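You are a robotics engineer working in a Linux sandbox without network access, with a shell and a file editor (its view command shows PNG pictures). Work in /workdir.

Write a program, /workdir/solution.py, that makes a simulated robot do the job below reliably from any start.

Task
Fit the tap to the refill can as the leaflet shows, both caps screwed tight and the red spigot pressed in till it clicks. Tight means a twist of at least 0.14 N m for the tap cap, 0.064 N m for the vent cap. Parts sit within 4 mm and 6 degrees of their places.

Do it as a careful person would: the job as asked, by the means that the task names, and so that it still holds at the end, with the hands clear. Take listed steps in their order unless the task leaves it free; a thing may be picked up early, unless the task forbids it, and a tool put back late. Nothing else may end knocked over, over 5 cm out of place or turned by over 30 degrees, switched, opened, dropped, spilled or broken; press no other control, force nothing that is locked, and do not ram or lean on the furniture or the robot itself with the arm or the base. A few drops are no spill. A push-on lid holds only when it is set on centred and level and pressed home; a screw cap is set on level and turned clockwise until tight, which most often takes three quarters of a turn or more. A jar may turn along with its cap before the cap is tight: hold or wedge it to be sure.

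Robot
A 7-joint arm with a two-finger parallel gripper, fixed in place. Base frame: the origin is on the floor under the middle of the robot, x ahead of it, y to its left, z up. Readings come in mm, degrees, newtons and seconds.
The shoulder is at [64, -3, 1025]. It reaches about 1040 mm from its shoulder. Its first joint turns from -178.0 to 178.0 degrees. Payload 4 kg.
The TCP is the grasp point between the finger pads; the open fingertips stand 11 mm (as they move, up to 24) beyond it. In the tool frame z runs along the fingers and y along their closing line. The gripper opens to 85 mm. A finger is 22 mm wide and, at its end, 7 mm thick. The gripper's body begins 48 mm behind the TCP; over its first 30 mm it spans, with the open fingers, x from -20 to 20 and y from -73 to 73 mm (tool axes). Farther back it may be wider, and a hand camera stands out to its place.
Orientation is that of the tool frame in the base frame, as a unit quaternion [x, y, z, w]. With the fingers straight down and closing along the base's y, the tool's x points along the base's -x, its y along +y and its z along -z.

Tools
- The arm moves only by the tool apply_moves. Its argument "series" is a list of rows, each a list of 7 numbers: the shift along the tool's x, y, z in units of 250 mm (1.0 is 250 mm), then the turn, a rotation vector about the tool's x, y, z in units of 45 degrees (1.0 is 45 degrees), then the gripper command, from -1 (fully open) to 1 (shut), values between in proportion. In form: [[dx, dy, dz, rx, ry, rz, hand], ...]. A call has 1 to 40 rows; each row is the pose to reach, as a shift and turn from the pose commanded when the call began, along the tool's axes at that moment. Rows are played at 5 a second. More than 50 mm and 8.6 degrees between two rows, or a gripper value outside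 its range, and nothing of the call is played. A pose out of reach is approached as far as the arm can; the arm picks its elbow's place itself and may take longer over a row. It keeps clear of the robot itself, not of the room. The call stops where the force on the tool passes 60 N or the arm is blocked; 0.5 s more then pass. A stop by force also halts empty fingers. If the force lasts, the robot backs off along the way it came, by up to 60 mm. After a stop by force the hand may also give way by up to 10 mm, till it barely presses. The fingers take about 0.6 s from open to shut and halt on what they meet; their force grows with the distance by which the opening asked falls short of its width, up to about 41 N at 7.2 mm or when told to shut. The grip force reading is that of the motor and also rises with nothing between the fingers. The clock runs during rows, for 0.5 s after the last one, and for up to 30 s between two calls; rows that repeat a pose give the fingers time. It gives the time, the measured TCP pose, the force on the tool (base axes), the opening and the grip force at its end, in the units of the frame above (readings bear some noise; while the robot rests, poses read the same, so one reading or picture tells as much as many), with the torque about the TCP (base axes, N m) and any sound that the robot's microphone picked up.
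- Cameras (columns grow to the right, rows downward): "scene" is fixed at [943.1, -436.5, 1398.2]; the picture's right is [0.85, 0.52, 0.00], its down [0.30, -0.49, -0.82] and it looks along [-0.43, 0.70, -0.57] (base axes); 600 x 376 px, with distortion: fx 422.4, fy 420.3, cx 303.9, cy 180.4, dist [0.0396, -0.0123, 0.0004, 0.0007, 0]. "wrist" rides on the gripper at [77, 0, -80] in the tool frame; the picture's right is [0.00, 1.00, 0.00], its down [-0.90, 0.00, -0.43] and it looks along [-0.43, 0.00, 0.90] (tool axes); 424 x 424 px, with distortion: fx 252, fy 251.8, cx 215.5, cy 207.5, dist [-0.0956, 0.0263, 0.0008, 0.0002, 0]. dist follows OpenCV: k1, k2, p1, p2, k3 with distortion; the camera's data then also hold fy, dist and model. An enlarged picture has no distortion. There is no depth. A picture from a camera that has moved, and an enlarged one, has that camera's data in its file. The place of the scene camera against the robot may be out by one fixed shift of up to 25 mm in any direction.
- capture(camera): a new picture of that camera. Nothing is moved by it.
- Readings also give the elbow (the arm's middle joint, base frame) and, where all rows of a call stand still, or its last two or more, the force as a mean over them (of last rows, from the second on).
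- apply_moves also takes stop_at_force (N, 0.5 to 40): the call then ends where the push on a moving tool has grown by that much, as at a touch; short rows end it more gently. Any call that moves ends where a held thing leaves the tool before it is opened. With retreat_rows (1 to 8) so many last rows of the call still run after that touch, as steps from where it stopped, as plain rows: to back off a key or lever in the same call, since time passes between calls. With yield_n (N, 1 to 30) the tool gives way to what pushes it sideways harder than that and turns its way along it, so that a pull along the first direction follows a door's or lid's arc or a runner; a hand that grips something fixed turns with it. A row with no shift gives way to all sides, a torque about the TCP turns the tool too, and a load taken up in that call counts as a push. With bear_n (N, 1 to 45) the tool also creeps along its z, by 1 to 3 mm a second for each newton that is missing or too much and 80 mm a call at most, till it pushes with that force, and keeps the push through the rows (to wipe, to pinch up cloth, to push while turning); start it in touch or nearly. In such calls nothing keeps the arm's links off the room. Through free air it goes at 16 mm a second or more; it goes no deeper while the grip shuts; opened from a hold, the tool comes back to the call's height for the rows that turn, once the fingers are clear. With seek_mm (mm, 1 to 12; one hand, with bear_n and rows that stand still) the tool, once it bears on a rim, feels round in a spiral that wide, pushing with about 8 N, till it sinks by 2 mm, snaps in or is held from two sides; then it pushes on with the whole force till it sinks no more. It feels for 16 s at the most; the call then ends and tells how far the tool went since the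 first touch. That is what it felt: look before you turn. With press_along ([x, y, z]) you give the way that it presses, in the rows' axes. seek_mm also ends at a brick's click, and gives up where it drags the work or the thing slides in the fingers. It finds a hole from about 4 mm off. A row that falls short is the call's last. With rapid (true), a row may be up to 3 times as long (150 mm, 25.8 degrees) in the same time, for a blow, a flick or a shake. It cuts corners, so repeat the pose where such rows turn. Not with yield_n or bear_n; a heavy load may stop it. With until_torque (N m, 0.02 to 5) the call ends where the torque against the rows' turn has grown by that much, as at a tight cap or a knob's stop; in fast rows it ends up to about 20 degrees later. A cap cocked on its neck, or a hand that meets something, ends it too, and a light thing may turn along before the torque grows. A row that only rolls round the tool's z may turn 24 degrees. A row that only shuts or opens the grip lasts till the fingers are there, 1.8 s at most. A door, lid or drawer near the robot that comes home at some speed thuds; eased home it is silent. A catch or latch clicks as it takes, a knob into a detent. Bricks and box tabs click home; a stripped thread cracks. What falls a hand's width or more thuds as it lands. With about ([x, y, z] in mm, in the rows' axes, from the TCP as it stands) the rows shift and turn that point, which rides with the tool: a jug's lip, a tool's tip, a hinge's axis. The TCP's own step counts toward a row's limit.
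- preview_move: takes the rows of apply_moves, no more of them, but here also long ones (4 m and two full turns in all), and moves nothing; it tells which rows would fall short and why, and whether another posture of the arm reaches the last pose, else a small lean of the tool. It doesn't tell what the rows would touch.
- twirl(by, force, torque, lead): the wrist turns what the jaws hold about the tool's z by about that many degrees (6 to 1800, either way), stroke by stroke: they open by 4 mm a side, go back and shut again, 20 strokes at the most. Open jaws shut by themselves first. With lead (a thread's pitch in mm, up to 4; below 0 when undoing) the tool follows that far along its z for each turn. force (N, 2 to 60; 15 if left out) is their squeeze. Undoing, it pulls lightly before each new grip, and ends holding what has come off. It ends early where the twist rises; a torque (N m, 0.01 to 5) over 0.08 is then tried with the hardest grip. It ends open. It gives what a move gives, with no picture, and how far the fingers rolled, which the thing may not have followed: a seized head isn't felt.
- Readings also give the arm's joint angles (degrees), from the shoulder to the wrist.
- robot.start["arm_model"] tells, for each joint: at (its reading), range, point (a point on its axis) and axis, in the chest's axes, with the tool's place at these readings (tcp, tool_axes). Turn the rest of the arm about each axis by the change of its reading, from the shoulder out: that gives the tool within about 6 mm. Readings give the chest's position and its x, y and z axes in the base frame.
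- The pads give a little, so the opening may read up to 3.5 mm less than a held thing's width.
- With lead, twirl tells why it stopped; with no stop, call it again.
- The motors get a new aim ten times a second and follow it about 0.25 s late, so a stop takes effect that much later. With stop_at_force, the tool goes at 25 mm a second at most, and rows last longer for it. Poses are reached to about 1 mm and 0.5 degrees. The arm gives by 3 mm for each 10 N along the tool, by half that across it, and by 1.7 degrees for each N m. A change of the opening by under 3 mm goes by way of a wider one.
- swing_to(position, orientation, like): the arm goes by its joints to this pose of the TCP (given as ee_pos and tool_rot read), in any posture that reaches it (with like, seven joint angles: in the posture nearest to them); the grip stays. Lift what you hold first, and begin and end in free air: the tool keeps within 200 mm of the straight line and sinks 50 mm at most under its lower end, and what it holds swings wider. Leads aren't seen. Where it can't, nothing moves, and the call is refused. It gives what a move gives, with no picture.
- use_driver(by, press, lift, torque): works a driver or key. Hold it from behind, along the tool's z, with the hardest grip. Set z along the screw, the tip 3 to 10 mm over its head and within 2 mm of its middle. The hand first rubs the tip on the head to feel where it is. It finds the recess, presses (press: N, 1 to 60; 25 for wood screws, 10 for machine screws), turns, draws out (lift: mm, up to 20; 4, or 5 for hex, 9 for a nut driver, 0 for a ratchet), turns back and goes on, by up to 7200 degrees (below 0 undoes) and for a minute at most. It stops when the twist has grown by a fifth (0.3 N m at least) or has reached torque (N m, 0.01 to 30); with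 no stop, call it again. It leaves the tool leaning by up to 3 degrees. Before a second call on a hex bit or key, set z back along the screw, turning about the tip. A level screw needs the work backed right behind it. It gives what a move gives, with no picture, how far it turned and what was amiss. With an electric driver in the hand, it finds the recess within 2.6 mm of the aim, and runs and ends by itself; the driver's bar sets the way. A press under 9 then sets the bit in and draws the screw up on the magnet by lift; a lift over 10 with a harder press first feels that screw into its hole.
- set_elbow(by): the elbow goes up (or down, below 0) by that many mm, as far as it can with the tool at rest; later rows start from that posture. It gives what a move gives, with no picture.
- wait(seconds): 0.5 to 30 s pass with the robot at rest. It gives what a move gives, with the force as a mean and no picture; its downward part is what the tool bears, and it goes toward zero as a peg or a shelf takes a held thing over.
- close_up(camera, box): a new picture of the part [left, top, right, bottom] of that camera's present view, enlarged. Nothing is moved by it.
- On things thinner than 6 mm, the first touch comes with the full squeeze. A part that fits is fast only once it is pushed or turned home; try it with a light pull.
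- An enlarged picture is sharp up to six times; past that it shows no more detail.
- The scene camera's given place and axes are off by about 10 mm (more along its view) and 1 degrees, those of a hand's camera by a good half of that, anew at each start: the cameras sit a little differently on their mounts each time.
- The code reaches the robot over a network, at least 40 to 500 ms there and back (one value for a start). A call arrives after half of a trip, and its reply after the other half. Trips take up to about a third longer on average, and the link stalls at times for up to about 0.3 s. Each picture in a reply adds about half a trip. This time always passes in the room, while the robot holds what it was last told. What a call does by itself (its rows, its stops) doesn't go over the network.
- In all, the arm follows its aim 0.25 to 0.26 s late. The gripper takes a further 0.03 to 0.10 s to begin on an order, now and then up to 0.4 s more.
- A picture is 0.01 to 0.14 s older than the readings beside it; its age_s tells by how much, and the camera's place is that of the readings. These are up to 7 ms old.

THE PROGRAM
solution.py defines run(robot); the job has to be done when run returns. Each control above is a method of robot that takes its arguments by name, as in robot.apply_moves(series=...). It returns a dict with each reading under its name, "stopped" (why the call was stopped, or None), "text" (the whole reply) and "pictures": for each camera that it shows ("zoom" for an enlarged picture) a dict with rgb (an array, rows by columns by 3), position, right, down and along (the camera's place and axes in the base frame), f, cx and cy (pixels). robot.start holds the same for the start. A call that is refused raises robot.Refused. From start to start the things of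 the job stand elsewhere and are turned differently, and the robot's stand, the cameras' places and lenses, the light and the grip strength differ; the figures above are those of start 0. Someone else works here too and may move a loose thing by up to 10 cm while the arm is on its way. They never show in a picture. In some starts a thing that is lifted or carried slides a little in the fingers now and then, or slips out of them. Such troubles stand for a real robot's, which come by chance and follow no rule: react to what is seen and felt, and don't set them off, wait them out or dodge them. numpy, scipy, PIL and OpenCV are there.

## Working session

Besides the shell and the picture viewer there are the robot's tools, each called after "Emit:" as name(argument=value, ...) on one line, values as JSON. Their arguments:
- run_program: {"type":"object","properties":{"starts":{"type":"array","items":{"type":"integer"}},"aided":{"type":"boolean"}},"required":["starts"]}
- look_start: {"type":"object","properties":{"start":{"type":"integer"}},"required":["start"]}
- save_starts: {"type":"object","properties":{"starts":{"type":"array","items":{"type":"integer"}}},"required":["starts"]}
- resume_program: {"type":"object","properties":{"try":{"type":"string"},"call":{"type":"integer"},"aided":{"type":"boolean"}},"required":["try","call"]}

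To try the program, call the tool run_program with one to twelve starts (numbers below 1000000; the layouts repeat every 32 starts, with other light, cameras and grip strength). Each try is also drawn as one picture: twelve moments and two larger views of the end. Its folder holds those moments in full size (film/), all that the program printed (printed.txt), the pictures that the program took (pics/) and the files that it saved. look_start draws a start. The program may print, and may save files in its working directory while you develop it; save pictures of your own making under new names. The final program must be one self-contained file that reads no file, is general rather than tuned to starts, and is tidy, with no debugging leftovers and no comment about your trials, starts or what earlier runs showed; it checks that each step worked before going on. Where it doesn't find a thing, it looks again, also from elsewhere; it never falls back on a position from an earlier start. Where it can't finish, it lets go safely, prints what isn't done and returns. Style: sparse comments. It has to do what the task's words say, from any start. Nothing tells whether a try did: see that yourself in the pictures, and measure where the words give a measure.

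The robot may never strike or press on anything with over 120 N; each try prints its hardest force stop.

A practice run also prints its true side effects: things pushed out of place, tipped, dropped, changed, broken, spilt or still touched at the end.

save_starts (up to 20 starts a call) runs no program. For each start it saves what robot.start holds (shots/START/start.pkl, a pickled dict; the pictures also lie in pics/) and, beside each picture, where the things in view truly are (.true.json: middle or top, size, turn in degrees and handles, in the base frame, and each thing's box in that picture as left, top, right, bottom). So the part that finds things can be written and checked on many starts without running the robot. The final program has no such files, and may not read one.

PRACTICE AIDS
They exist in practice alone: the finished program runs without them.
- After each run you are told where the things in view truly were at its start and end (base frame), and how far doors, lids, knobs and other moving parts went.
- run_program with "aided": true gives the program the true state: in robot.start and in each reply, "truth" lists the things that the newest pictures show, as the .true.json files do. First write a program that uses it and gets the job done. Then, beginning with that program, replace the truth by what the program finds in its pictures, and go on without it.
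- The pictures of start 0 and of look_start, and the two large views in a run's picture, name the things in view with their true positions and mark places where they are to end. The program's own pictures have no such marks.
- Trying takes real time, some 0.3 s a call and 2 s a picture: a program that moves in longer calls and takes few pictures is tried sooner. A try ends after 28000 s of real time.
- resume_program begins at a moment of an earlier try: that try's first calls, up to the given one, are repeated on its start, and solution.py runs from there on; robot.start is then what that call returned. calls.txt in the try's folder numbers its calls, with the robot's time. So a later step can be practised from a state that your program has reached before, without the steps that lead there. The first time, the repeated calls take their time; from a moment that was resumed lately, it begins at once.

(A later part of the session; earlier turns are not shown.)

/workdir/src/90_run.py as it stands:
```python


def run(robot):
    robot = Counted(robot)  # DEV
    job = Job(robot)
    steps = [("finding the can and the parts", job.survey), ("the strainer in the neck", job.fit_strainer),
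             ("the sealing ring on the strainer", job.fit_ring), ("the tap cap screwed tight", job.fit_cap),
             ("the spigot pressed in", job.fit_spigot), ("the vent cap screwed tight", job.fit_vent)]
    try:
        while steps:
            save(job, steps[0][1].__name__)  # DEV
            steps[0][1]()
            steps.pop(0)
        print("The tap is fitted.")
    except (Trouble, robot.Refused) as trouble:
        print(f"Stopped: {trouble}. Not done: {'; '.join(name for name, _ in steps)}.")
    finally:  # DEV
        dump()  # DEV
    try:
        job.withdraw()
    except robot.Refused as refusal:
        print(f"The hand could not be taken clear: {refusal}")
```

```bash
cd /workdir && ls && cat build.sh && wc -l src/*.py && cat src/70_fit.py
```

```text
__pycache__
base.py
build.sh
cal.py
dims.py
e1.py
e10.py
e11.py
e12.py
e13.py
e14.py
e2.py
e3.py
e4.py
e5.py
e6.py
e7.py
e8.py
e9.py
e_common.py
good_018.py
lm.py
mont.py
off.py
pics
runs
shots
sm.py
solution.py
src
src_017
start0
t1.py
t2.py
t3.py
t4.py
t5.py
t6.py
t7.py
v
vm.py
#!/bin/bash
cd /workdir; cat src/05_dev.py src/[1-8]*.py ${1:-src/90_run.py} > solution.py; python3 -m py_compile solution.py
   43 src/05_dev.py
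  362 src/10_vision.py
   69 src/15_hand.py
  104 src/20_models.py
  208 src/30_arm.py
  102 src/40_eyes.py
  235 src/50_find.py
  373 src/60_job.py
  279 src/70_fit.py
   22 src/90_run.py
 1797 total


# ---------------------------------------------------------------- the job

def seats_at(pose, yaws=None):
    """A seat in all its turns, each with its cost; those other than the wanted yaws cost more."""
    return {seat: 0 if yaws is None or round(seat.yaw) % 360 in yaws else 8 for seat in spun(pose)}


class Job(Bench):
    def over_neck(self, direction, height, width):
        """The tool's pose over the big neck with its fingertips at that height, closing along about that heading."""
        for lean, aside, half in itertools.product(both_ways(SLIGHT), (0, 20, -20, 45, -45, 90), (0, 180)):
            tool = Pose(self.can.p) @ grasp(height + 4, height, width, direction + aside + half, lean)
            if self.clearance(tool, 50, [*NECKS, *self.fitted], Z * 40) > 2:
                return tool
        raise Trouble("the neck is out of reach")

    def centre_on_neck(self, direction):
        """Closes the fingers lightly round the neck's rim, which lines up what lies on it."""
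        arm, tool = self.arm, self.over_neck(direction, NECK_TOP - 3, 47)
        arm.preset(62)
        arm.travel(tool.shifted(Z * 25))
        arm.settle(tool.shifted(Z * 25))
        if arm.line(tool, step=5, stop_at_force=4):
            arm.grip(44)
            note("  centred", arm.width, arm.force)  # DEV
            arm.grip(62)
        arm.line(tool.shifted(Z * 25), step=15)

    def pat_ring(self, direction):
        arm, tool = self.arm, self.over_neck(direction, RING.seat.p[2] + RING.height, 36)
        arm.preset(36)
        arm.travel(tool.shifted(Z * 12))
        arm.line(tool.shifted(-3 * Z), step=2, stop_at_force=5)
        note("  patted", arm.pose.p - tool.p, arm.force)  # DEV
        arm.line(tool.shifted(Z * 25), step=15)

    def fit_strainer(self):
        for _ in range(4):
            self.lower(self.can @ self.fetch(STRAINER, seats_at(STRAINER.seat), [46]))
            self.release()
            for tries in range(3):
                place = self.examine(STRAINER, self.can @ STRAINER.seat)
                if place is None or place.tilt > 3 or abs(place.p[2] - STRAINER.seat.p[2]) > 1.5:
                    break
                off = place(FLANGE.middle)[:2]
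                if np.linalg.norm(off) < (1.0, 1.2, 2.5)[tries]:
                    return
                self.centre_on_neck(heading(off) + self.can.yaw)
        raise Trouble("the strainer does not sit in the neck")

    def fit_ring(self):
        for _ in range(4):
            collar = self.fitted[STRAINER](Z * STRAINER.height) * [1, 1, 0]
            seat = self.fetch(RING, seats_at(RING.seat.shifted(collar)), [12])
            self.lower(self.can @ seat)
            self.release()
            for tries in range(4):
                place = self.examine(RING, self.can @ seat)
                off = np.linalg.norm(place.p[:2]) if place else np.inf
                flat = off < 6 and place.tilt < 2 and place.p[2] < RING.seat.p[2] + 0.9
                if flat and off < (1.6, 2, 3, 3)[tries]:
                    return
                if off > 6 or tries == 3:
                    break
                direction = self.can.yaw + heading(place.p if flat else place.axis)
                self.centre_on_neck(direction)
                if not flat:
                    self.pat_ring(direction)
        raise Trouble("the sealing ring does not sit on the strainer")

    def on_neck(self, cap):
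        """The held cap's place on the can, as the hand tells it."""
        place = self.can.inv() @ self.arm.carried
        return Pose([*cap.seat.p[:2], place.p[2]], turn(Z, place.yaw))

    def free_turn(self, cap):
        """How far the hand can turn the held cap clockwise."""
        if not (self.arm.load and self.arm.holds()) or self.arm.hold.lean > 40:
            return 0
        place, hold = self.can.inv() @ self.arm.carried, self.arm.hold
        return next((by - 5 for by in range(5, 330, 5)
                     if self.seat_cost(cap, hold, place.turned(turn(Z, -by))) == np.inf), 325)

    def twist(self):
        """The torque that the hand puts on the held cap, clockwise."""
        arm = self.arm
        return arm.torque[2] + np.cross(arm.pose.p - arm.carried.p, arm.force)[2] / 1000

    def roll_cap(self, by, step, press, **options):
        """Turns the held cap clockwise while bearing on it; gives how far it went."""
        arm, start = self.arm, self.arm.pose
        n = int(np.ceil(by / step))
        for first in range(0, n, 38):
            axis = (arm.aim @ arm.load[1]).p
            steps = np.arange(1, min(n - first, 38) + 1) * by / n
            poses = [arm.aim.turned(turn(Z, -a), axis) for a in (*steps, steps[-1])]
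            if not arm.play(poses, bear_n=press, press_along=(-Z @ arm.aim.R).tolist(), **options):
                break
        went = (heading(start.R[:, 1]) - heading(arm.pose.R[:, 1]) + 15) % 360 - 15
        note("  rolled", round(went), "of", round(by), (self.can.inv() @ arm.carried).p, "yaw", round((self.can.inv() @ arm.carried).yaw), "T", round(self.twist(), 2), arm.force, arm.width, "J", arm.joints[[2, 6]], "STOP" if arm.stopped else "")  # DEV
        return went

    def let_go(self, cap):
        if self.arm.load:
            place = self.on_neck(cap)
            self.release(cap.height + 8)
            self.set_fitted(cap, self.can @ place.shifted(Z * max(0, cap.seat.p[2] - place.p[2])))

    def turning_hold(self, cap, place):
        """The hold from which the hand can turn the cap farthest, or None."""
        best, grip = (0, None), cap.grips[0]
        for lean in both_ways(SLIGHT):
            holds = [grasp(grip.pinch, grip.lowest, cap.hold(grip, 0, 0).width, spin, lean) for spin in range(0, 360, 6)]
            fits = [self.seat_cost(cap, hold, place) < np.inf for hold in holds]
            for k, hold in enumerate(holds):
                run = 6 * next((n for n in range(50) if not fits[k - n]), 50) - 6
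                merit = run * (1 - abs(lean) / 60)
                if merit > best[0] and fits[(k + 1) % 60] and cap.hold(grip, 6 * k, lean):
                    best = merit, hold
            if best[0] > 90:
                break
        return best[1]

    def regrip(self, cap):
        """Lets go of a cap on its neck and takes it anew; tells whether that worked."""
        arm = self.arm
        self.let_go(cap)
        for attempt in range(2):
            if attempt:
                self.measure_can()
                if not self.examine(cap, self.room.things[cap]):
                    return False
            place = self.fitted[cap]
            if np.linalg.norm((place.p - cap.seat.p)[:2]) > 5 or place.tilt > 15:
                return False
            place = Pose([*cap.seat.p[:2], place.p[2]], turn(Z, place.yaw))
            hold = self.turning_hold(cap, place)
            if hold is None:
                raise Trouble(f"the hand cannot turn the {cap.name}")
            above = (self.can @ place @ hold).shifted(Z * (cap.height + 8))
            arm.preset(hold.width + SPARE)
            arm.travel(above)
            arm.settle(above)
            can = self.sight(CAN)
            if can and np.linalg.norm(can(place.p) - self.can(place.p)) < 4:
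                self.set_can(can)
            elif attempt == 0:
                continue
            view = self.eyes.snap((self.can @ place)(cap.middle), cap.radius + 14)
            seen = refine(cap, self.can @ place, [view], UPRIGHT[[2, 3]])
            mark([view], cap, seen)  # DEV
            note("  regrip lean", round(hold.lean), self.can.local(seen.p) - place.p, round(wrap(seen.yaw - self.can.yaw - place.yaw), 1), round(support(cap, seen, [view]), 2), round(share(cap, seen, [view]), 2))  # DEV
            if not shows(cap, seen, [view]):
                if attempt == 0:
                    continue
                seen = self.can @ place
            tool = Pose(seen.p, self.can.R @ place.R) @ hold
            arm.settle(Pose([*tool.p[:2], arm.aim.p[2] - 3], tool.R))
            if arm.line(tool, step=8, stop_at_force=6) or arm.pose.p[2] - tool.p[2] < 3:
                arm.grip(0)
                del self.fitted[cap], self.room.things[cap]
                arm.load = cap, arm.pose.inv() @ seen
                return arm.holds()
            arm.line(above, step=15)
        return False

    def can_turned(self):
        """How far the can has turned along since it was last sighted."""
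        before = self.can.yaw
        self.set_can(self.sight(CAN) or self.can)
        return wrap(before - self.can.yaw)

    def tighten(self, cap):
        """Turns on in small steps, holding the can down through the cap, till the twist is well over tight."""
        press, twists = 18 if cap is CAP else 8, []
        for step in range(1, 37):
            if self.free_turn(cap) < 5 and not self.regrip(cap):
                return False
            self.roll_cap(3 if cap is CAP else 2, 1.5, press)
            twists.append(self.twist())
            if twists[-1] > 4 * cap.tight or len(twists) > 1 and min(twists[-2:]) > 2.5 * cap.tight:
                return True
            if step % 4 == 0:
                if self.can_turned() > 4:
                    if np.median(twists[-4:]) > 2 * cap.tight:
                        return True
                    press = min(press + 8, 34)
                elif max(twists[-4:]) < 0.7 * cap.tight:
                    return False
        return False

    def drive(self, cap):
        """Screws on a cap that stands on its neck; tells whether it came tight."""
        arm, turned, stalls = self.arm, 0, 0
        while turned < 360 * cap.thread / cap.PITCH + 540 and stalls < 5:
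            if self.free_turn(cap) < 10 and not self.regrip(cap):
                return False
            left = 360 * (self.on_neck(cap).p[2] - cap.seat.p[2] - 1) / cap.PITCH
            went = self.roll_cap(max(min(self.free_turn(cap), max(left, 36)), 5), 4, 8 if left > 36 else 12,
                                 until_torque=cap.tight + 0.07)
            turned += went
            height = self.on_neck(cap).p[2] - cap.seat.p[2]
            if not arm.holds() or turned > 450 and height > cap.thread - 1.5:
                return False
            if arm.stopped or left <= 36 and self.can_turned() > 4:
                stalls += 1
                if height < 3 and self.tighten(cap):
                    note("TURNED", turned)  # DEV
                    return True
                self.let_go(cap)
            elif went < 3:
                stalls += 1
                self.let_go(cap)
        return False

    def screw(self, cap, yaws, heights):
        place = None
        for _ in range(4):
            if place is None or place.tilt > 4 or place.p[2] > cap.seat.p[2] + cap.thread - 1.5:
                seat = self.fetch(cap, seats_at(cap.seat.shifted(Z * cap.thread), yaws), heights)
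                save(self, "held" + cap.name[:3])  # DEV
                self.lower(self.can @ seat, beyond=5)
                self.arm.grip(0)
            tight = self.drive(cap)
            self.let_go(cap)
            self.measure_can()
            place = self.examine(cap, self.room.things[cap])
            if tight and place and place.tilt < 4 and np.linalg.norm(place.p - cap.seat.p) < 2:
                return
        raise Trouble(f"the {cap.name} does not come tight")

    def fit_cap(self):
        # The thread takes two turns and a twelfth, which leaves the spout on the label's side.
        self.screw(CAP, [30], [20])

    def fit_vent(self):
        self.screw(VENT, None, [80, 16])

    def clicked(self):
        return "click" in self.arm.heard or "snap" in self.arm.heard

    def fit_spigot(self):
        arm = self.arm
        for tries in range(5):
            home = Pose(self.fitted[CAP](SPIGOT.seat.p - CAP.seat.p))
            seats = seats_at(home, (0, 180))
            seat = self.fetch(SPIGOT, seats, [32])
            save(self, "spigot")  # DEV
            arm.heard, fast = "", False
            if seats[seat] and tries == 0:
                # Its wing points the wrong way: it is stood loosely in the bore and taken again.
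                self.lower((self.can @ seat).shifted(Z * 9), beyond=0)
            else:
                self.lower(self.can @ seat)
                for force in (15, 25, 35):
                    if arm.holds() and not fast:
                        arm.play([arm.aim] * 6, bear_n=force, press_along=(-Z @ arm.aim.R).tolist())
                        note("  press", force, self.can.local(arm.carried.p) - seat.p, arm.force, arm.heard)  # DEV
                        fast = self.clicked()
                if arm.holds() and not fast:
                    fast = not arm.line(arm.aim.shifted(Z * 14), step=1, stop_at_force=38)
            self.release()
            place = self.examine(SPIGOT, self.can @ seat)
            if fast and place and place.tilt < 4 and np.linalg.norm(place.p - home.p) < 2:
                return
        raise Trouble("the spigot does not click in")

    def withdraw(self):
        """Lets go of what is held and takes the hand clear."""
        arm = self.arm
        if arm.load and arm.holds():
            part = arm.load[0]
            off = self.can.local(arm.carried.p) - part.seat.p
            self.release(60) if np.linalg.norm(off[:2]) < 4 and off[2] < 12 else self.put_down()
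        arm.load = None
        arm.preset(85)
        arm.travel(self.home)
```

```bash
cd /workdir && cat e14.py && cat src/90_run.py && cat src/05_dev.py
```

```text
def probe(job,cap,name,sense,press):
    arm=job.arm;job.regrip(cap)
    out=[]
    for k in range(16):
        axis=arm.carried.p
        arm.play([arm.aim.turned(turn(Z,-sense*1.5),axis)]*3,bear_n=press,press_along=(-Z@arm.aim.R).tolist())
        T=job.twist();tr={t['name']:t for t in job.robot.capture(camera='scene')['truth']}
        out.append((round(job.on_neck(cap).yaw,1),round(T,2),tr.get(name,{}).get('yaw'),tr['refill can']['yaw']))
        if sense>0 and k==7: break
    print(name,sense,[tuple(float(x) for x in o) for o in out])
    job.let_go(cap)
def run(robot):
    job=Job(Counted(robot))
    try:
        job.survey();job.fit_strainer();job.fit_ring();job.fit_cap()
        probe(job,CAP,'tap cap',-1,18)
        job.drive(CAP);job.let_go(CAP);job.measure_can();job.examine(CAP,job.room.things[CAP])
        job.fit_spigot();job.fit_vent()
        probe(job,VENT,'vent cap',-1,8)
    finally: dump()


def run(robot):
    robot = Counted(robot)  # DEV
    job = Job(robot)
    steps = [("finding the can and the parts", job.survey), ("the strainer in the neck", job.fit_strainer),
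             ("the sealing ring on the strainer", job.fit_ring), ("the tap cap screwed tight", job.fit_cap),
             ("the spigot pressed in", job.fit_spigot), ("the vent cap screwed tight", job.fit_vent)]
    try:
        while steps:
            save(job, steps[0][1].__name__)  # DEV
            steps[0][1]()
            steps.pop(0)
        print("The tap is fitted.")
    except (Trouble, robot.Refused) as trouble:
        print(f"Stopped: {trouble}. Not done: {'; '.join(name for name, _ in steps)}.")
    finally:  # DEV
        dump()  # DEV
    try:
        job.withdraw()
    except robot.Refused as refusal:
        print(f"The hand could not be taken clear: {refusal}")
import pickle as _pickle, sys as _sys, time as _time, numpy as _np
_np.set_printoptions(precision=2,suppress=True,linewidth=220)
_LOG=[]; _OUT=open('notes.txt','w'); _T=[0.0]; _TR=open('trace.txt','w')
def note(*a):
    print(f'[{_T[0]:.0f}]',*a,file=_OUT,flush=True)
def trace(arm):
    r=arm.reply; _T[0]=r['time']
    extra={k:v for k,v in r.items() if not k.startswith('stopped') and k not in('time','ee_pos','tool_rot','ft_force','ft_torque','gripper_width','gripper_force','joint angles','stopped','text','pictures','elbow','chest position','chest axes','truth','arm_model',"joints allow a turn about the tool's z of",'mean force','stops so far')}
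    who=[];f=_sys._getframe(2)
    while f and len(who)<3: who.append(f.f_code.co_name);f=f.f_back
    print(r['time'],'<'.join(who),'p',r['ee_pos'],'yaw %.1f lean %.1f'%(heading(-arm.pose.R[:,0]),180-arm.pose.tilt),'F',r.get('mean force',r['ft_force']),'T',r['ft_torque'],'w',r['gripper_width'],r['gripper_force'],'q',[round(q) for q in r['joint angles']],(r['stopped'] or '')[:70],extra or '',file=_TR,flush=True)
    if who[0]=='travel': extra=''
    if r['stopped'] and 'as much as was asked' not in r['stopped'] or extra: note('!!',who[1:],(r['stopped'] or '')[:90],str(extra or '')[:200])
def keep(name,view):
    _LOG.append([name,view,[],_T[0]])
def mark(views,model,pose):
    for l in _LOG[-12:]:
        if any(l[1] is v for v in views): l[2].append((model,pose))
def dump():
    out=[]
    for name,v,marks,t in _LOG:
        dots=[v.project(p(m.edges(p,v,5,True)[0])) for m,p in marks]
        out.append(dict(name=name,t=t,rgb=v.rgb,f=v.f,centre=v.centre,pose=(v.pose.p,v.pose.R),given=(v.given.p,v.given.R),blind=_np.packbits(v.blind),dots=dots,marks=[(getattr(m,'name','can' if m is CAN else 'flange'),p.p,p.R) for m,p in marks]))
    _pickle.dump(out,open('views.pkl','wb'))
class Counted:
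    def __init__(s,robot): s._r=robot; s.n=0; s.start=robot.start; s.Refused=robot.Refused
    def __getattr__(s,k):
        def f(**a):
            s.n+=1; return getattr(s._r,k)(**a)
        return f
def save(job,name):
    class P(_pickle.Pickler):
        def persistent_id(s,o):
            if o is job.robot: return 'robot'
            for k in ('CAN','STRAINER','RING','CAP','SPIGOT','VENT','BOARD','FLANGE','HEAD'):
                if o is globals()[k]: return k
            if isinstance(o,type) and o.__name__ in ('Job','Bench','Arm','Eyes','Room','Pose','Model','Solid','View','Plan','Part','Hold','Cap'): return o.__name__
    with open(name+'.pkl','wb') as f: P(f).dump(job)
    note('SAVED',name,'call',job.robot.n)
def load(robot,path):
    class U(_pickle.Unpickler):
        def persistent_load(s,k): return robot if k=='robot' else globals()[k]
    return U(open(path,'rb')).load()
```

```bash
cd /workdir && cat src/60_job.py
```

```text
# ---------------------------------------------------------------- finding and handling the parts

class Bench:
    """Keeps track of the things on the table, and carries parts."""
    SWEEP = [(-55, 520, (0.1, 0), -80, 0), (-35, 470, (0.35, 0.35), -60, 50), (-15, 520, (0.1, 0), -10, 0),
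             (5, 480, (0.2, -0.4), 40, 40), (30, 500, (0.05, 0), 90, 0), (0, 430, (0.55, 0), 130, 60),
             (-30, 540, (0, -0.1), 100, 20)]
    ON_TABLE = UPRIGHT[[0, 1, 3]]

    def __init__(self, robot):
        self.robot, self.room = robot, Room()
        self.arm = Arm(robot, self.room)
        self.eyes = Eyes(robot, self.arm, self.room)
        self.guesses, self.last_seen, self.fitted, self.spots = {}, {}, {}, []
        self.home = self.taken_from = self.arm.pose

    @property
    def can(self):
        return self.room.things[CAN]

    def set_can(self, pose):
        self.room.things[CAN] = pose
        self.room.things.update({part: pose @ place for part, place in self.fitted.items()})

    def set_fitted(self, part, pose):
        self.fitted[part] = self.can.inv() @ pose
        self.room.things[part] = pose

    def sweep(self, bearing):
        return [self.eyes.overview(bearing + aside, *rest) for aside, *rest in self.SWEEP]

    def survey(self):
        """Calibrates the hand camera and maps the table."""
        rough = guess_can([View(self.robot.start["pictures"]["scene"])])
        bearings = ([] if rough is None else [heading(rough - self.arm.shoulder)]) + [0, 60, -60, 115, -115]
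        for bearing in bearings:
            views = self.sweep(bearing)
            mount, points = calibrate(views)
            if mount:
                self.eyes.mount = mount
                for view in views:
                    view.pose = view.given @ mount
                can = find_can(views)
                if can:
                    break
        else:
            raise Trouble("the can was not found")
        room = self.room
        self.set_can(can)
        room.table = can.p[2]
        leaflet = find_leaflet(points, can)
        if leaflet:
            room.things[leaflet[0]] = leaflet[1]
        plan = Plan(views, room)
        board = plan.board()
        if board:
            room.things[BOARD] = board
        for part in PARTS:
            self.expect(part, plan.candidates(part))
        blue = plan.clutter("blue")
        blue = blue[np.linalg.norm(blue - self.last_seen.get(CAP, can.p), axis=1) > 120]
        clutter = np.vstack([plan.clutter("green"), blue])
        clutter = clutter[room.gap(clutter[:, None], table=False) > 30]
        room.clutter = cKDTree(clutter) if len(clutter) else None
        self.spots = plan.spots()
        self.measure_can()

    def expect(self, part, points):
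        self.guesses[part] = points
        if points:
            self.room.things[part] = Pose([*points[0][:2], max(self.room.table + 5, points[0][2] - 36)])
            self.last_seen[part] = points[0]

    def bare(self, views):
        """Blinds the pictures where fitted parts hide the can."""
        for view, part in itertools.product(views, self.fitted):
            view.blind |= grown(part.crown.mask(self.room.things[part], view), 2 * view.scale(self.can.p + CAN_TOP * Z))
        return views

    def measure_can(self):
        for attempt in range(4):
            if attempt:
                self.set_can(find_can(self.views_round(self.can((40, 0, 100)))) or self.can)
            views = self.bare(self.eyes.look(self.can((40, 0, 140)), 125, 3, distance=300, subject=CAN))
            can = refine(CAN, self.can, views, UPRIGHT)
            mark(views, CAN, can)  # DEV
            note("can", can.p, round(can.yaw, 2), "sup", [round(support(CAN, can, [v]), 2) for v in views])  # DEV
            if views and min(support(CAN, can, [view]) for view in views) > 0.55:
                self.set_can(can)
                self.room.table = can.p[2]
                return
        raise Trouble("the can was not found")

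    def views_round(self, point):
        return self.eyes.look(point, None, 3, distance=400, elevations=(60, 70, 80), subject=CAN)

    def locate(self, part):
        """The part's pose; it is looked for ever wider where it is not at its last place."""
        last = self.last_seen.get(part, self.can.p)
        bearing = heading(self.can.p - self.arm.shoulder)
        for wide in (None, lambda: self.views_round(last), lambda: self.sweep(bearing),
                     lambda: self.sweep(bearing - 25), lambda: self.sweep(bearing + 35)):
            if wide:
                self.expect(part, Plan(wide(), self.room).candidates(part))
            for point in self.guesses[part]:
                views = self.eyes.look(point, part.radius + 30, 3, subject=part)
                pose = recognise(part, point, views)
                if pose:
                    self.expect(part, [pose(part.middle)])
                    self.room.things[part] = pose
                    return pose
        raise Trouble(f"the {part.name} was not found")

    def examine(self, part, pose):
        """The place of a part on the can, measured from three sides, or None where it isn't there."""
        model = part.crown
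        views = self.eyes.look(pose(model.middle), model.radius + 16, 3, distance=210, elevations=(45, 55, 65), subject=part)

        def merit(p):
            return support(model, p, views) + share(model, p, views)

        best = max((fit(model, pose, views, stages + FINE) for stages in ([], [(4, True), (3, True), (2, True)])), key=merit)
        if support(model, best, views) < 0.6:
            best = max([best] + [refine(model, pose.shifted(Z * up), views) for up in (0, 6, 12)], key=merit)
        mark(views, model, best)  # DEV
        note("examine", part.name, self.can.local(best.p), "tilt", round(best.tilt, 1), "yaw", round(wrap(best.yaw - self.can.yaw), 1), round(support(model, best, views), 2), round(share(model, best, views), 2))  # DEV
        if not shows(model, best, views):
            self.fitted.pop(part, None)
            return None
        self.set_fitted(part, best)
        return self.fitted[part]

    def clearance(self, tool, width, without, back):
        """The hand's distance from the room there and on its way in; -inf where it is out of reach."""
        poses = [tool.shifted(back * t) for t in (0, 0.3, 0.6, 1)]
        if not (self.arm.reaches(poses[0]) and self.arm.reaches(poses[-1])):
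            return -np.inf
        points = np.vstack([tool(hand_points(width))] + [pose(hand_points(width + SPARE)) for pose in poses])
        return (self.room.gap(points[:, None], without) - np.tile(margins(width), 5)).min()

    def pick_cost(self, part, pose, hold):
        """How awkward that hold is on the table; inf where the hand cannot be there."""
        tool = pose @ hold
        gap = self.clearance(tool, hold.width, [part, STRAINER, *NECKS] if part in self.fitted else [part], -tool.axis * 50)
        if tool.axis[2] > -0.3 or gap < -0.5:
            return np.inf
        return (180 - tool.tilt) / 14 + max(0, 6 - gap) ** 2 / 8 + self.arm.strain(tool)

    def seat_cost(self, part, hold, seat):
        """How awkward it is to hold the part at that place on the can; inf where the hand cannot be there."""
        tool = self.can @ seat @ hold
        gap = self.clearance(tool, hold.width, [part, STRAINER, RING, *NECKS], Z * 50)
        if gap < 1.5:
            return np.inf
        return hold.lean / 14 + max(0, 15 - gap) / 5 + self.arm.strain(tool)

    def best_seat(self, part, hold, seats):
        """The least cost, and its seat, among seats that each have a cost of their own."""
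        def cost(seat):
            total = seats[seat] + self.seat_cost(part, hold, seat)
            if total < np.inf and isinstance(part, Cap):
                total += 2 * (self.seat_cost(part, hold, spun(seat, [-60])[0]) == np.inf)
            return total

        return min(((cost(seat), seat) for seat in seats), key=lambda pair: pair[0])

    def choose_hold(self, part, pose, seats):
        """The best hold that leads to a seat, else the one that suits laying the part down anew; and which it is."""
        options = [(extra + self.pick_cost(part, pose, hold), hold) for hold, extra in part.holds.items()
                   if (pose.R @ hold.axis)[2] < -0.3]
        options = sorted((pair for pair in options if pair[0] < np.inf), key=lambda pair: pair[0] + pair[1].lean / 14)
        best = np.inf, None
        for cost, hold in options[:80]:
            if cost + hold.lean / 14 < best[0] and hold.lean <= 90:
                total = cost + self.best_seat(part, hold, seats)[0]
                best = (total, hold) if total < best[0] else best
        note("  holds", len(options), round(best[0], 1))  # DEV
        if best[1]:
            return best[1], True

        def outlook(pair):
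            return pair[0] + min([angle(R[2], Z) / 9 for R in part.ways_to_lay(pair[1])], default=25)

        return min(options, key=outlook, default=(0, None))[1], False

    def pick(self, part, pose, hold):
        """Takes the part up; tells whether that worked."""
        arm, tool = self.arm, pose @ hold
        depth = (tool.local(pose(part.points))[:, 2]).min()
        back = tool.shifted(-tool.axis * (tip(hold.width) - depth + 14))
        model = part.crown if self.fitted.pop(part, None) else part
        note("pick", part.name, "lean", round(hold.lean), "w", hold.width, "tool lean", round(180 - tool.tilt), "roll", round(arm.roll(tool)))  # DEV
        arm.preset(hold.width + SPARE)
        if not arm.travel(back):
            return False
        arm.settle(back)
        view = self.eyes.snap(pose(model.middle), model.radius + 14)
        seen = fit(model, pose, [view], FINE, SLIDE[:2])
        mark([view], model, seen)  # DEV
        note("  hover", seen.p - pose.p, round(support(model, seen, [view]), 2), round(share(model, seen, [view]), 2))  # DEV
        if not shows(model, seen, [view]) or np.linalg.norm(seen.p - pose.p) > 2.5:
            return False
        if arm.line(tool, step=8, stop_at_force=5) or np.linalg.norm(arm.pose.p - tool.p) < 2.5:
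            arm.grip(hold.width - part.squeeze)
            note("  gripped", arm.width, arm.reply["gripper_force"], arm.force)  # DEV
            if arm.holds() and -11 < arm.width - hold.width < 6:
                arm.load, self.taken_from = (part, arm.pose.inv() @ pose), arm.pose
                del self.room.things[part]
                if arm.line(arm.aim.shifted(Z * 45), step=9, stop_at_force=9) or not arm.holds():
                    return True
                self.room.things[part], arm.load = pose, None
            arm.grip(hold.width + SPARE)
        arm.line(back, step=15)
        return False

    def inspect(self):
        """Measures how the part sits in the fingers; tells whether it is still there."""
        arm = self.arm
        part, held = arm.load
        if not arm.holds():
            return False
        view = self.eyes.snap(arm.pose(held(part.middle)), part.radius + 14, at_load=True)
        before = view.tool @ held
        pose = fit(part, before, [view], FINE)
        if support(part, pose, [view], inner=True) < 0.7:
            pinch = view.tool(Z * (tip(arm.width) - 6))
            starts = [before.turned(turn(view.tool.R[:, 1], swing), pinch).shifted(view.tool.axis * slide)
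                      for swing in (0, -12, 12, -25, 25) for slide in (0, 4, 8)]
            starts += spun(before, (-40, -20, 20, 40) if part.period else ())
            tries = [pose] + [refine(part, start, [view]) for start in starts]
            pose = max(tries, key=lambda p: support(part, p, [view], inner=True) + share(part, p, [view]))
        shift, sight = pose(part.middle) - before(part.middle), unit(pose(part.middle) - view.pose.p)
        if np.linalg.norm(shift) < 3:
            pose = pose.shifted(-sight * 0.5 * (shift @ view.tool.axis) / (sight @ view.tool.axis))
        now = view.tool.inv() @ pose
        mark([view], part, pose)  # DEV
        note("  in hand", now(part.middle) - held(part.middle), Rot.from_matrix(now.R @ held.R.T).as_rotvec(degrees=True), round(support(part, pose, [view]), 2), round(support(part, pose, [view], True), 2), round(share(part, pose, [view]), 2), arm.width)  # DEV
        if shows(part, pose, [view]):
            arm.load = part, now
        return True

    def sight(self, model):
        """The can's pose by one picture, from where the hand is, of the can or of its tap cap; or None."""
        pose = self.room.things[model]
        if model is CAN:
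            views = self.bare([self.eyes.snap()])
            seen = refine(CAN, pose, views, self.ON_TABLE)
        else:
            views = [self.eyes.snap(pose(model.middle), model.radius + 15)]
            seen = fit(model, pose, views, [(3, False)] + FINE, SLIDE[:2])
        mark(views, model, seen)  # DEV
        note("  target", seen.p - pose.p, round(seen.yaw - pose.yaw, 2), round(support(model, seen, views), 2), round(share(model, seen, views), 2))  # DEV
        return seen @ pose.inv() @ self.can if shows(model, seen, views) else None

    def hover(self, part, seats, heights):
        """Brings the held part over its seat, lined up by sight; gives that seat, or None."""
        arm, heights, measured = self.arm, list(heights), False
        seat = None
        for _ in range(10):
            if seat is None or self.seat_cost(part, arm.hold, seat) == np.inf:
                cost, seat = self.best_seat(part, arm.hold, seats)
                if cost == np.inf:
                    return None
            goal = (self.can @ seat @ arm.hold).shifted(Z * heights[0])
            if np.linalg.norm(goal.p[:2] - arm.aim.p[:2]) > 25 or turn_between(goal, arm.aim) > 18:
                arm.travel(goal)
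            if not arm.holds():
                return None
            arm.settle(goal)
            if not self.inspect():
                return None
            seen = self.sight(CAP if part is SPIGOT else CAN)
            moved = np.linalg.norm(seen(seat.p) - self.can(seat.p)) if seen else np.inf
            if moved > 1.5 and not measured or 6 < moved < np.inf:
                self.measure_can()
                measured, seat = True, None
                continue
            if part is SPIGOT and moved < 1.5:
                self.set_can(seen)
            error = (self.can @ seat).inv() @ arm.carried
            if np.linalg.norm(error.p[:2]) < 1.6 and error.tilt < 2.5:
                if len(heights) == 1:
                    return seat
                heights.pop(0)
        return None

    def lower(self, pose, force=4, beyond=3):
        """Lets the held part down to that pose; tells whether it touched."""
        arm = self.arm
        goal = Pose(pose.p - arm.aim.R @ arm.load[1].p, arm.aim.R)
        arm.line(Pose([*goal.p[:2], arm.aim.p[2] - 2], goal.R))
        free = arm.line(goal.shifted(-beyond * Z), step=2.5, stop_at_force=force)
        note("  lowered", (pose.inv() @ arm.carried).p, round((pose.inv() @ arm.carried).tilt, 1), arm.force, free)  # DEV
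        return not free

    def release(self, rise=30):
        arm = self.arm
        part, pose = arm.load[0], arm.carried
        self.expect(part, [pose(part.middle)])
        self.room.things[part] = pose
        arm.grip(min(max(arm.width, part.squeeze) + SPARE + 1, 85))
        arm.load = None
        arm.line(arm.aim.shifted(Z * rise), step=15)

    def free_spots(self, part):
        """Level places with room for the part, those in easy reach first."""
        spots, rim = [], circle(part.radius + 3, 0, n=12)
        for spot in self.spots:
            spot = np.r_[spot[:2], self.room.table]
            if BOARD in self.room.things and (BOARD.solids[0].gap(self.room.things[BOARD].local(spot + rim + 5 * Z)) < 0).all():
                spot[2] += BOARD_TOP
            if self.room.gap(spot + rim + 14 * Z, table=False) > 10:
                spots.append(spot)
        return sorted(spots, key=lambda spot: abs(np.linalg.norm((spot - self.arm.shoulder)[:2]) - 570))

    def rests(self):
        """Poses in which the held part can be laid on the table, the most upright first."""
        part, hold = self.arm.load[0], self.arm.hold
        spots = self.free_spots(part)[:60:2]
        ways = [(self.taken_from @ self.arm.load[1]).R, *part.ways_to_lay(hold)]
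        for R in sorted(ways, key=lambda R: 0 if R[2, 2] > 0.9999 else 1 if abs(R[2, 2]) < 0.35 else 2):
            follow = min(part.holds, key=lambda h: (R @ h.axis)[2] + abs(h.lean - 54) / 20 + 3 * abs(h.R[:, 1] @ R[2]))
            options = []
            for spot, yaw in itertools.product(spots, range(0, 360, 30)):
                pose = part.resting(turn(Z, yaw) @ R, spot)
                cost = self.pick_cost(part, pose, hold)
                if cost < np.inf and abs(R[2, 2]) < 0.35:
                    cost += min(20, *(self.pick_cost(part, pose, h) for h in (follow, flipped(follow))))
                options.append((cost + len(options) / 200, pose))
            yield from (pose for cost, pose in sorted(options, key=lambda pair: pair[0])[:24:12] if cost < np.inf)

    def put_down(self):
        """Lays the held part on the table, else where it came from."""
        arm = self.arm
        part = arm.load[0]
        for pose in itertools.chain(self.rests(), [self.taken_from @ arm.load[1]]):
            note("put down", pose.p, round(pose.tilt), "tool lean", round(180 - (pose @ arm.hold).tilt))  # DEV
            above = (pose @ arm.hold).shifted(Z * 25)
            arm.travel(above)
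            if not self.inspect():
                return self.lost()
            arm.settle((pose @ arm.hold).shifted(Z * 25))
            if self.lower(pose, force=3, beyond=5):
                break
            arm.line(above)
        self.release(part.height + 15)

    def lost(self):
        """Notes that the part has left the fingers."""
        arm = self.arm
        part = arm.load[0]
        self.guesses[part], self.last_seen[part] = [], np.r_[arm.carried.p[:2], self.room.table + 40]
        arm.load = None
        arm.preset(60)

    def fetch(self, part, seats, heights):
        """Finds the part and brings it over one of its seats, which it gives."""
        arm = self.arm
        for _ in range(10):
            pose = self.room.things[part] if part in self.fitted else self.locate(part)
            if not part.period:
                pose = Pose(pose.p, turn(Z, heading(pose.axis)) @ turn(Y, pose.tilt))
            hold, direct = self.choose_hold(part, pose, seats)
            if hold is None:
                raise Trouble(f"the {part.name} lies where the hand cannot take it")
            if self.pick(part, pose, hold):
                seat = self.inspect() and direct and self.hover(part, seats, heights)
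                if seat:
                    return seat
                self.put_down() if arm.holds() else self.lost()
        raise Trouble(f"the {part.name} could not be brought to the can")
```

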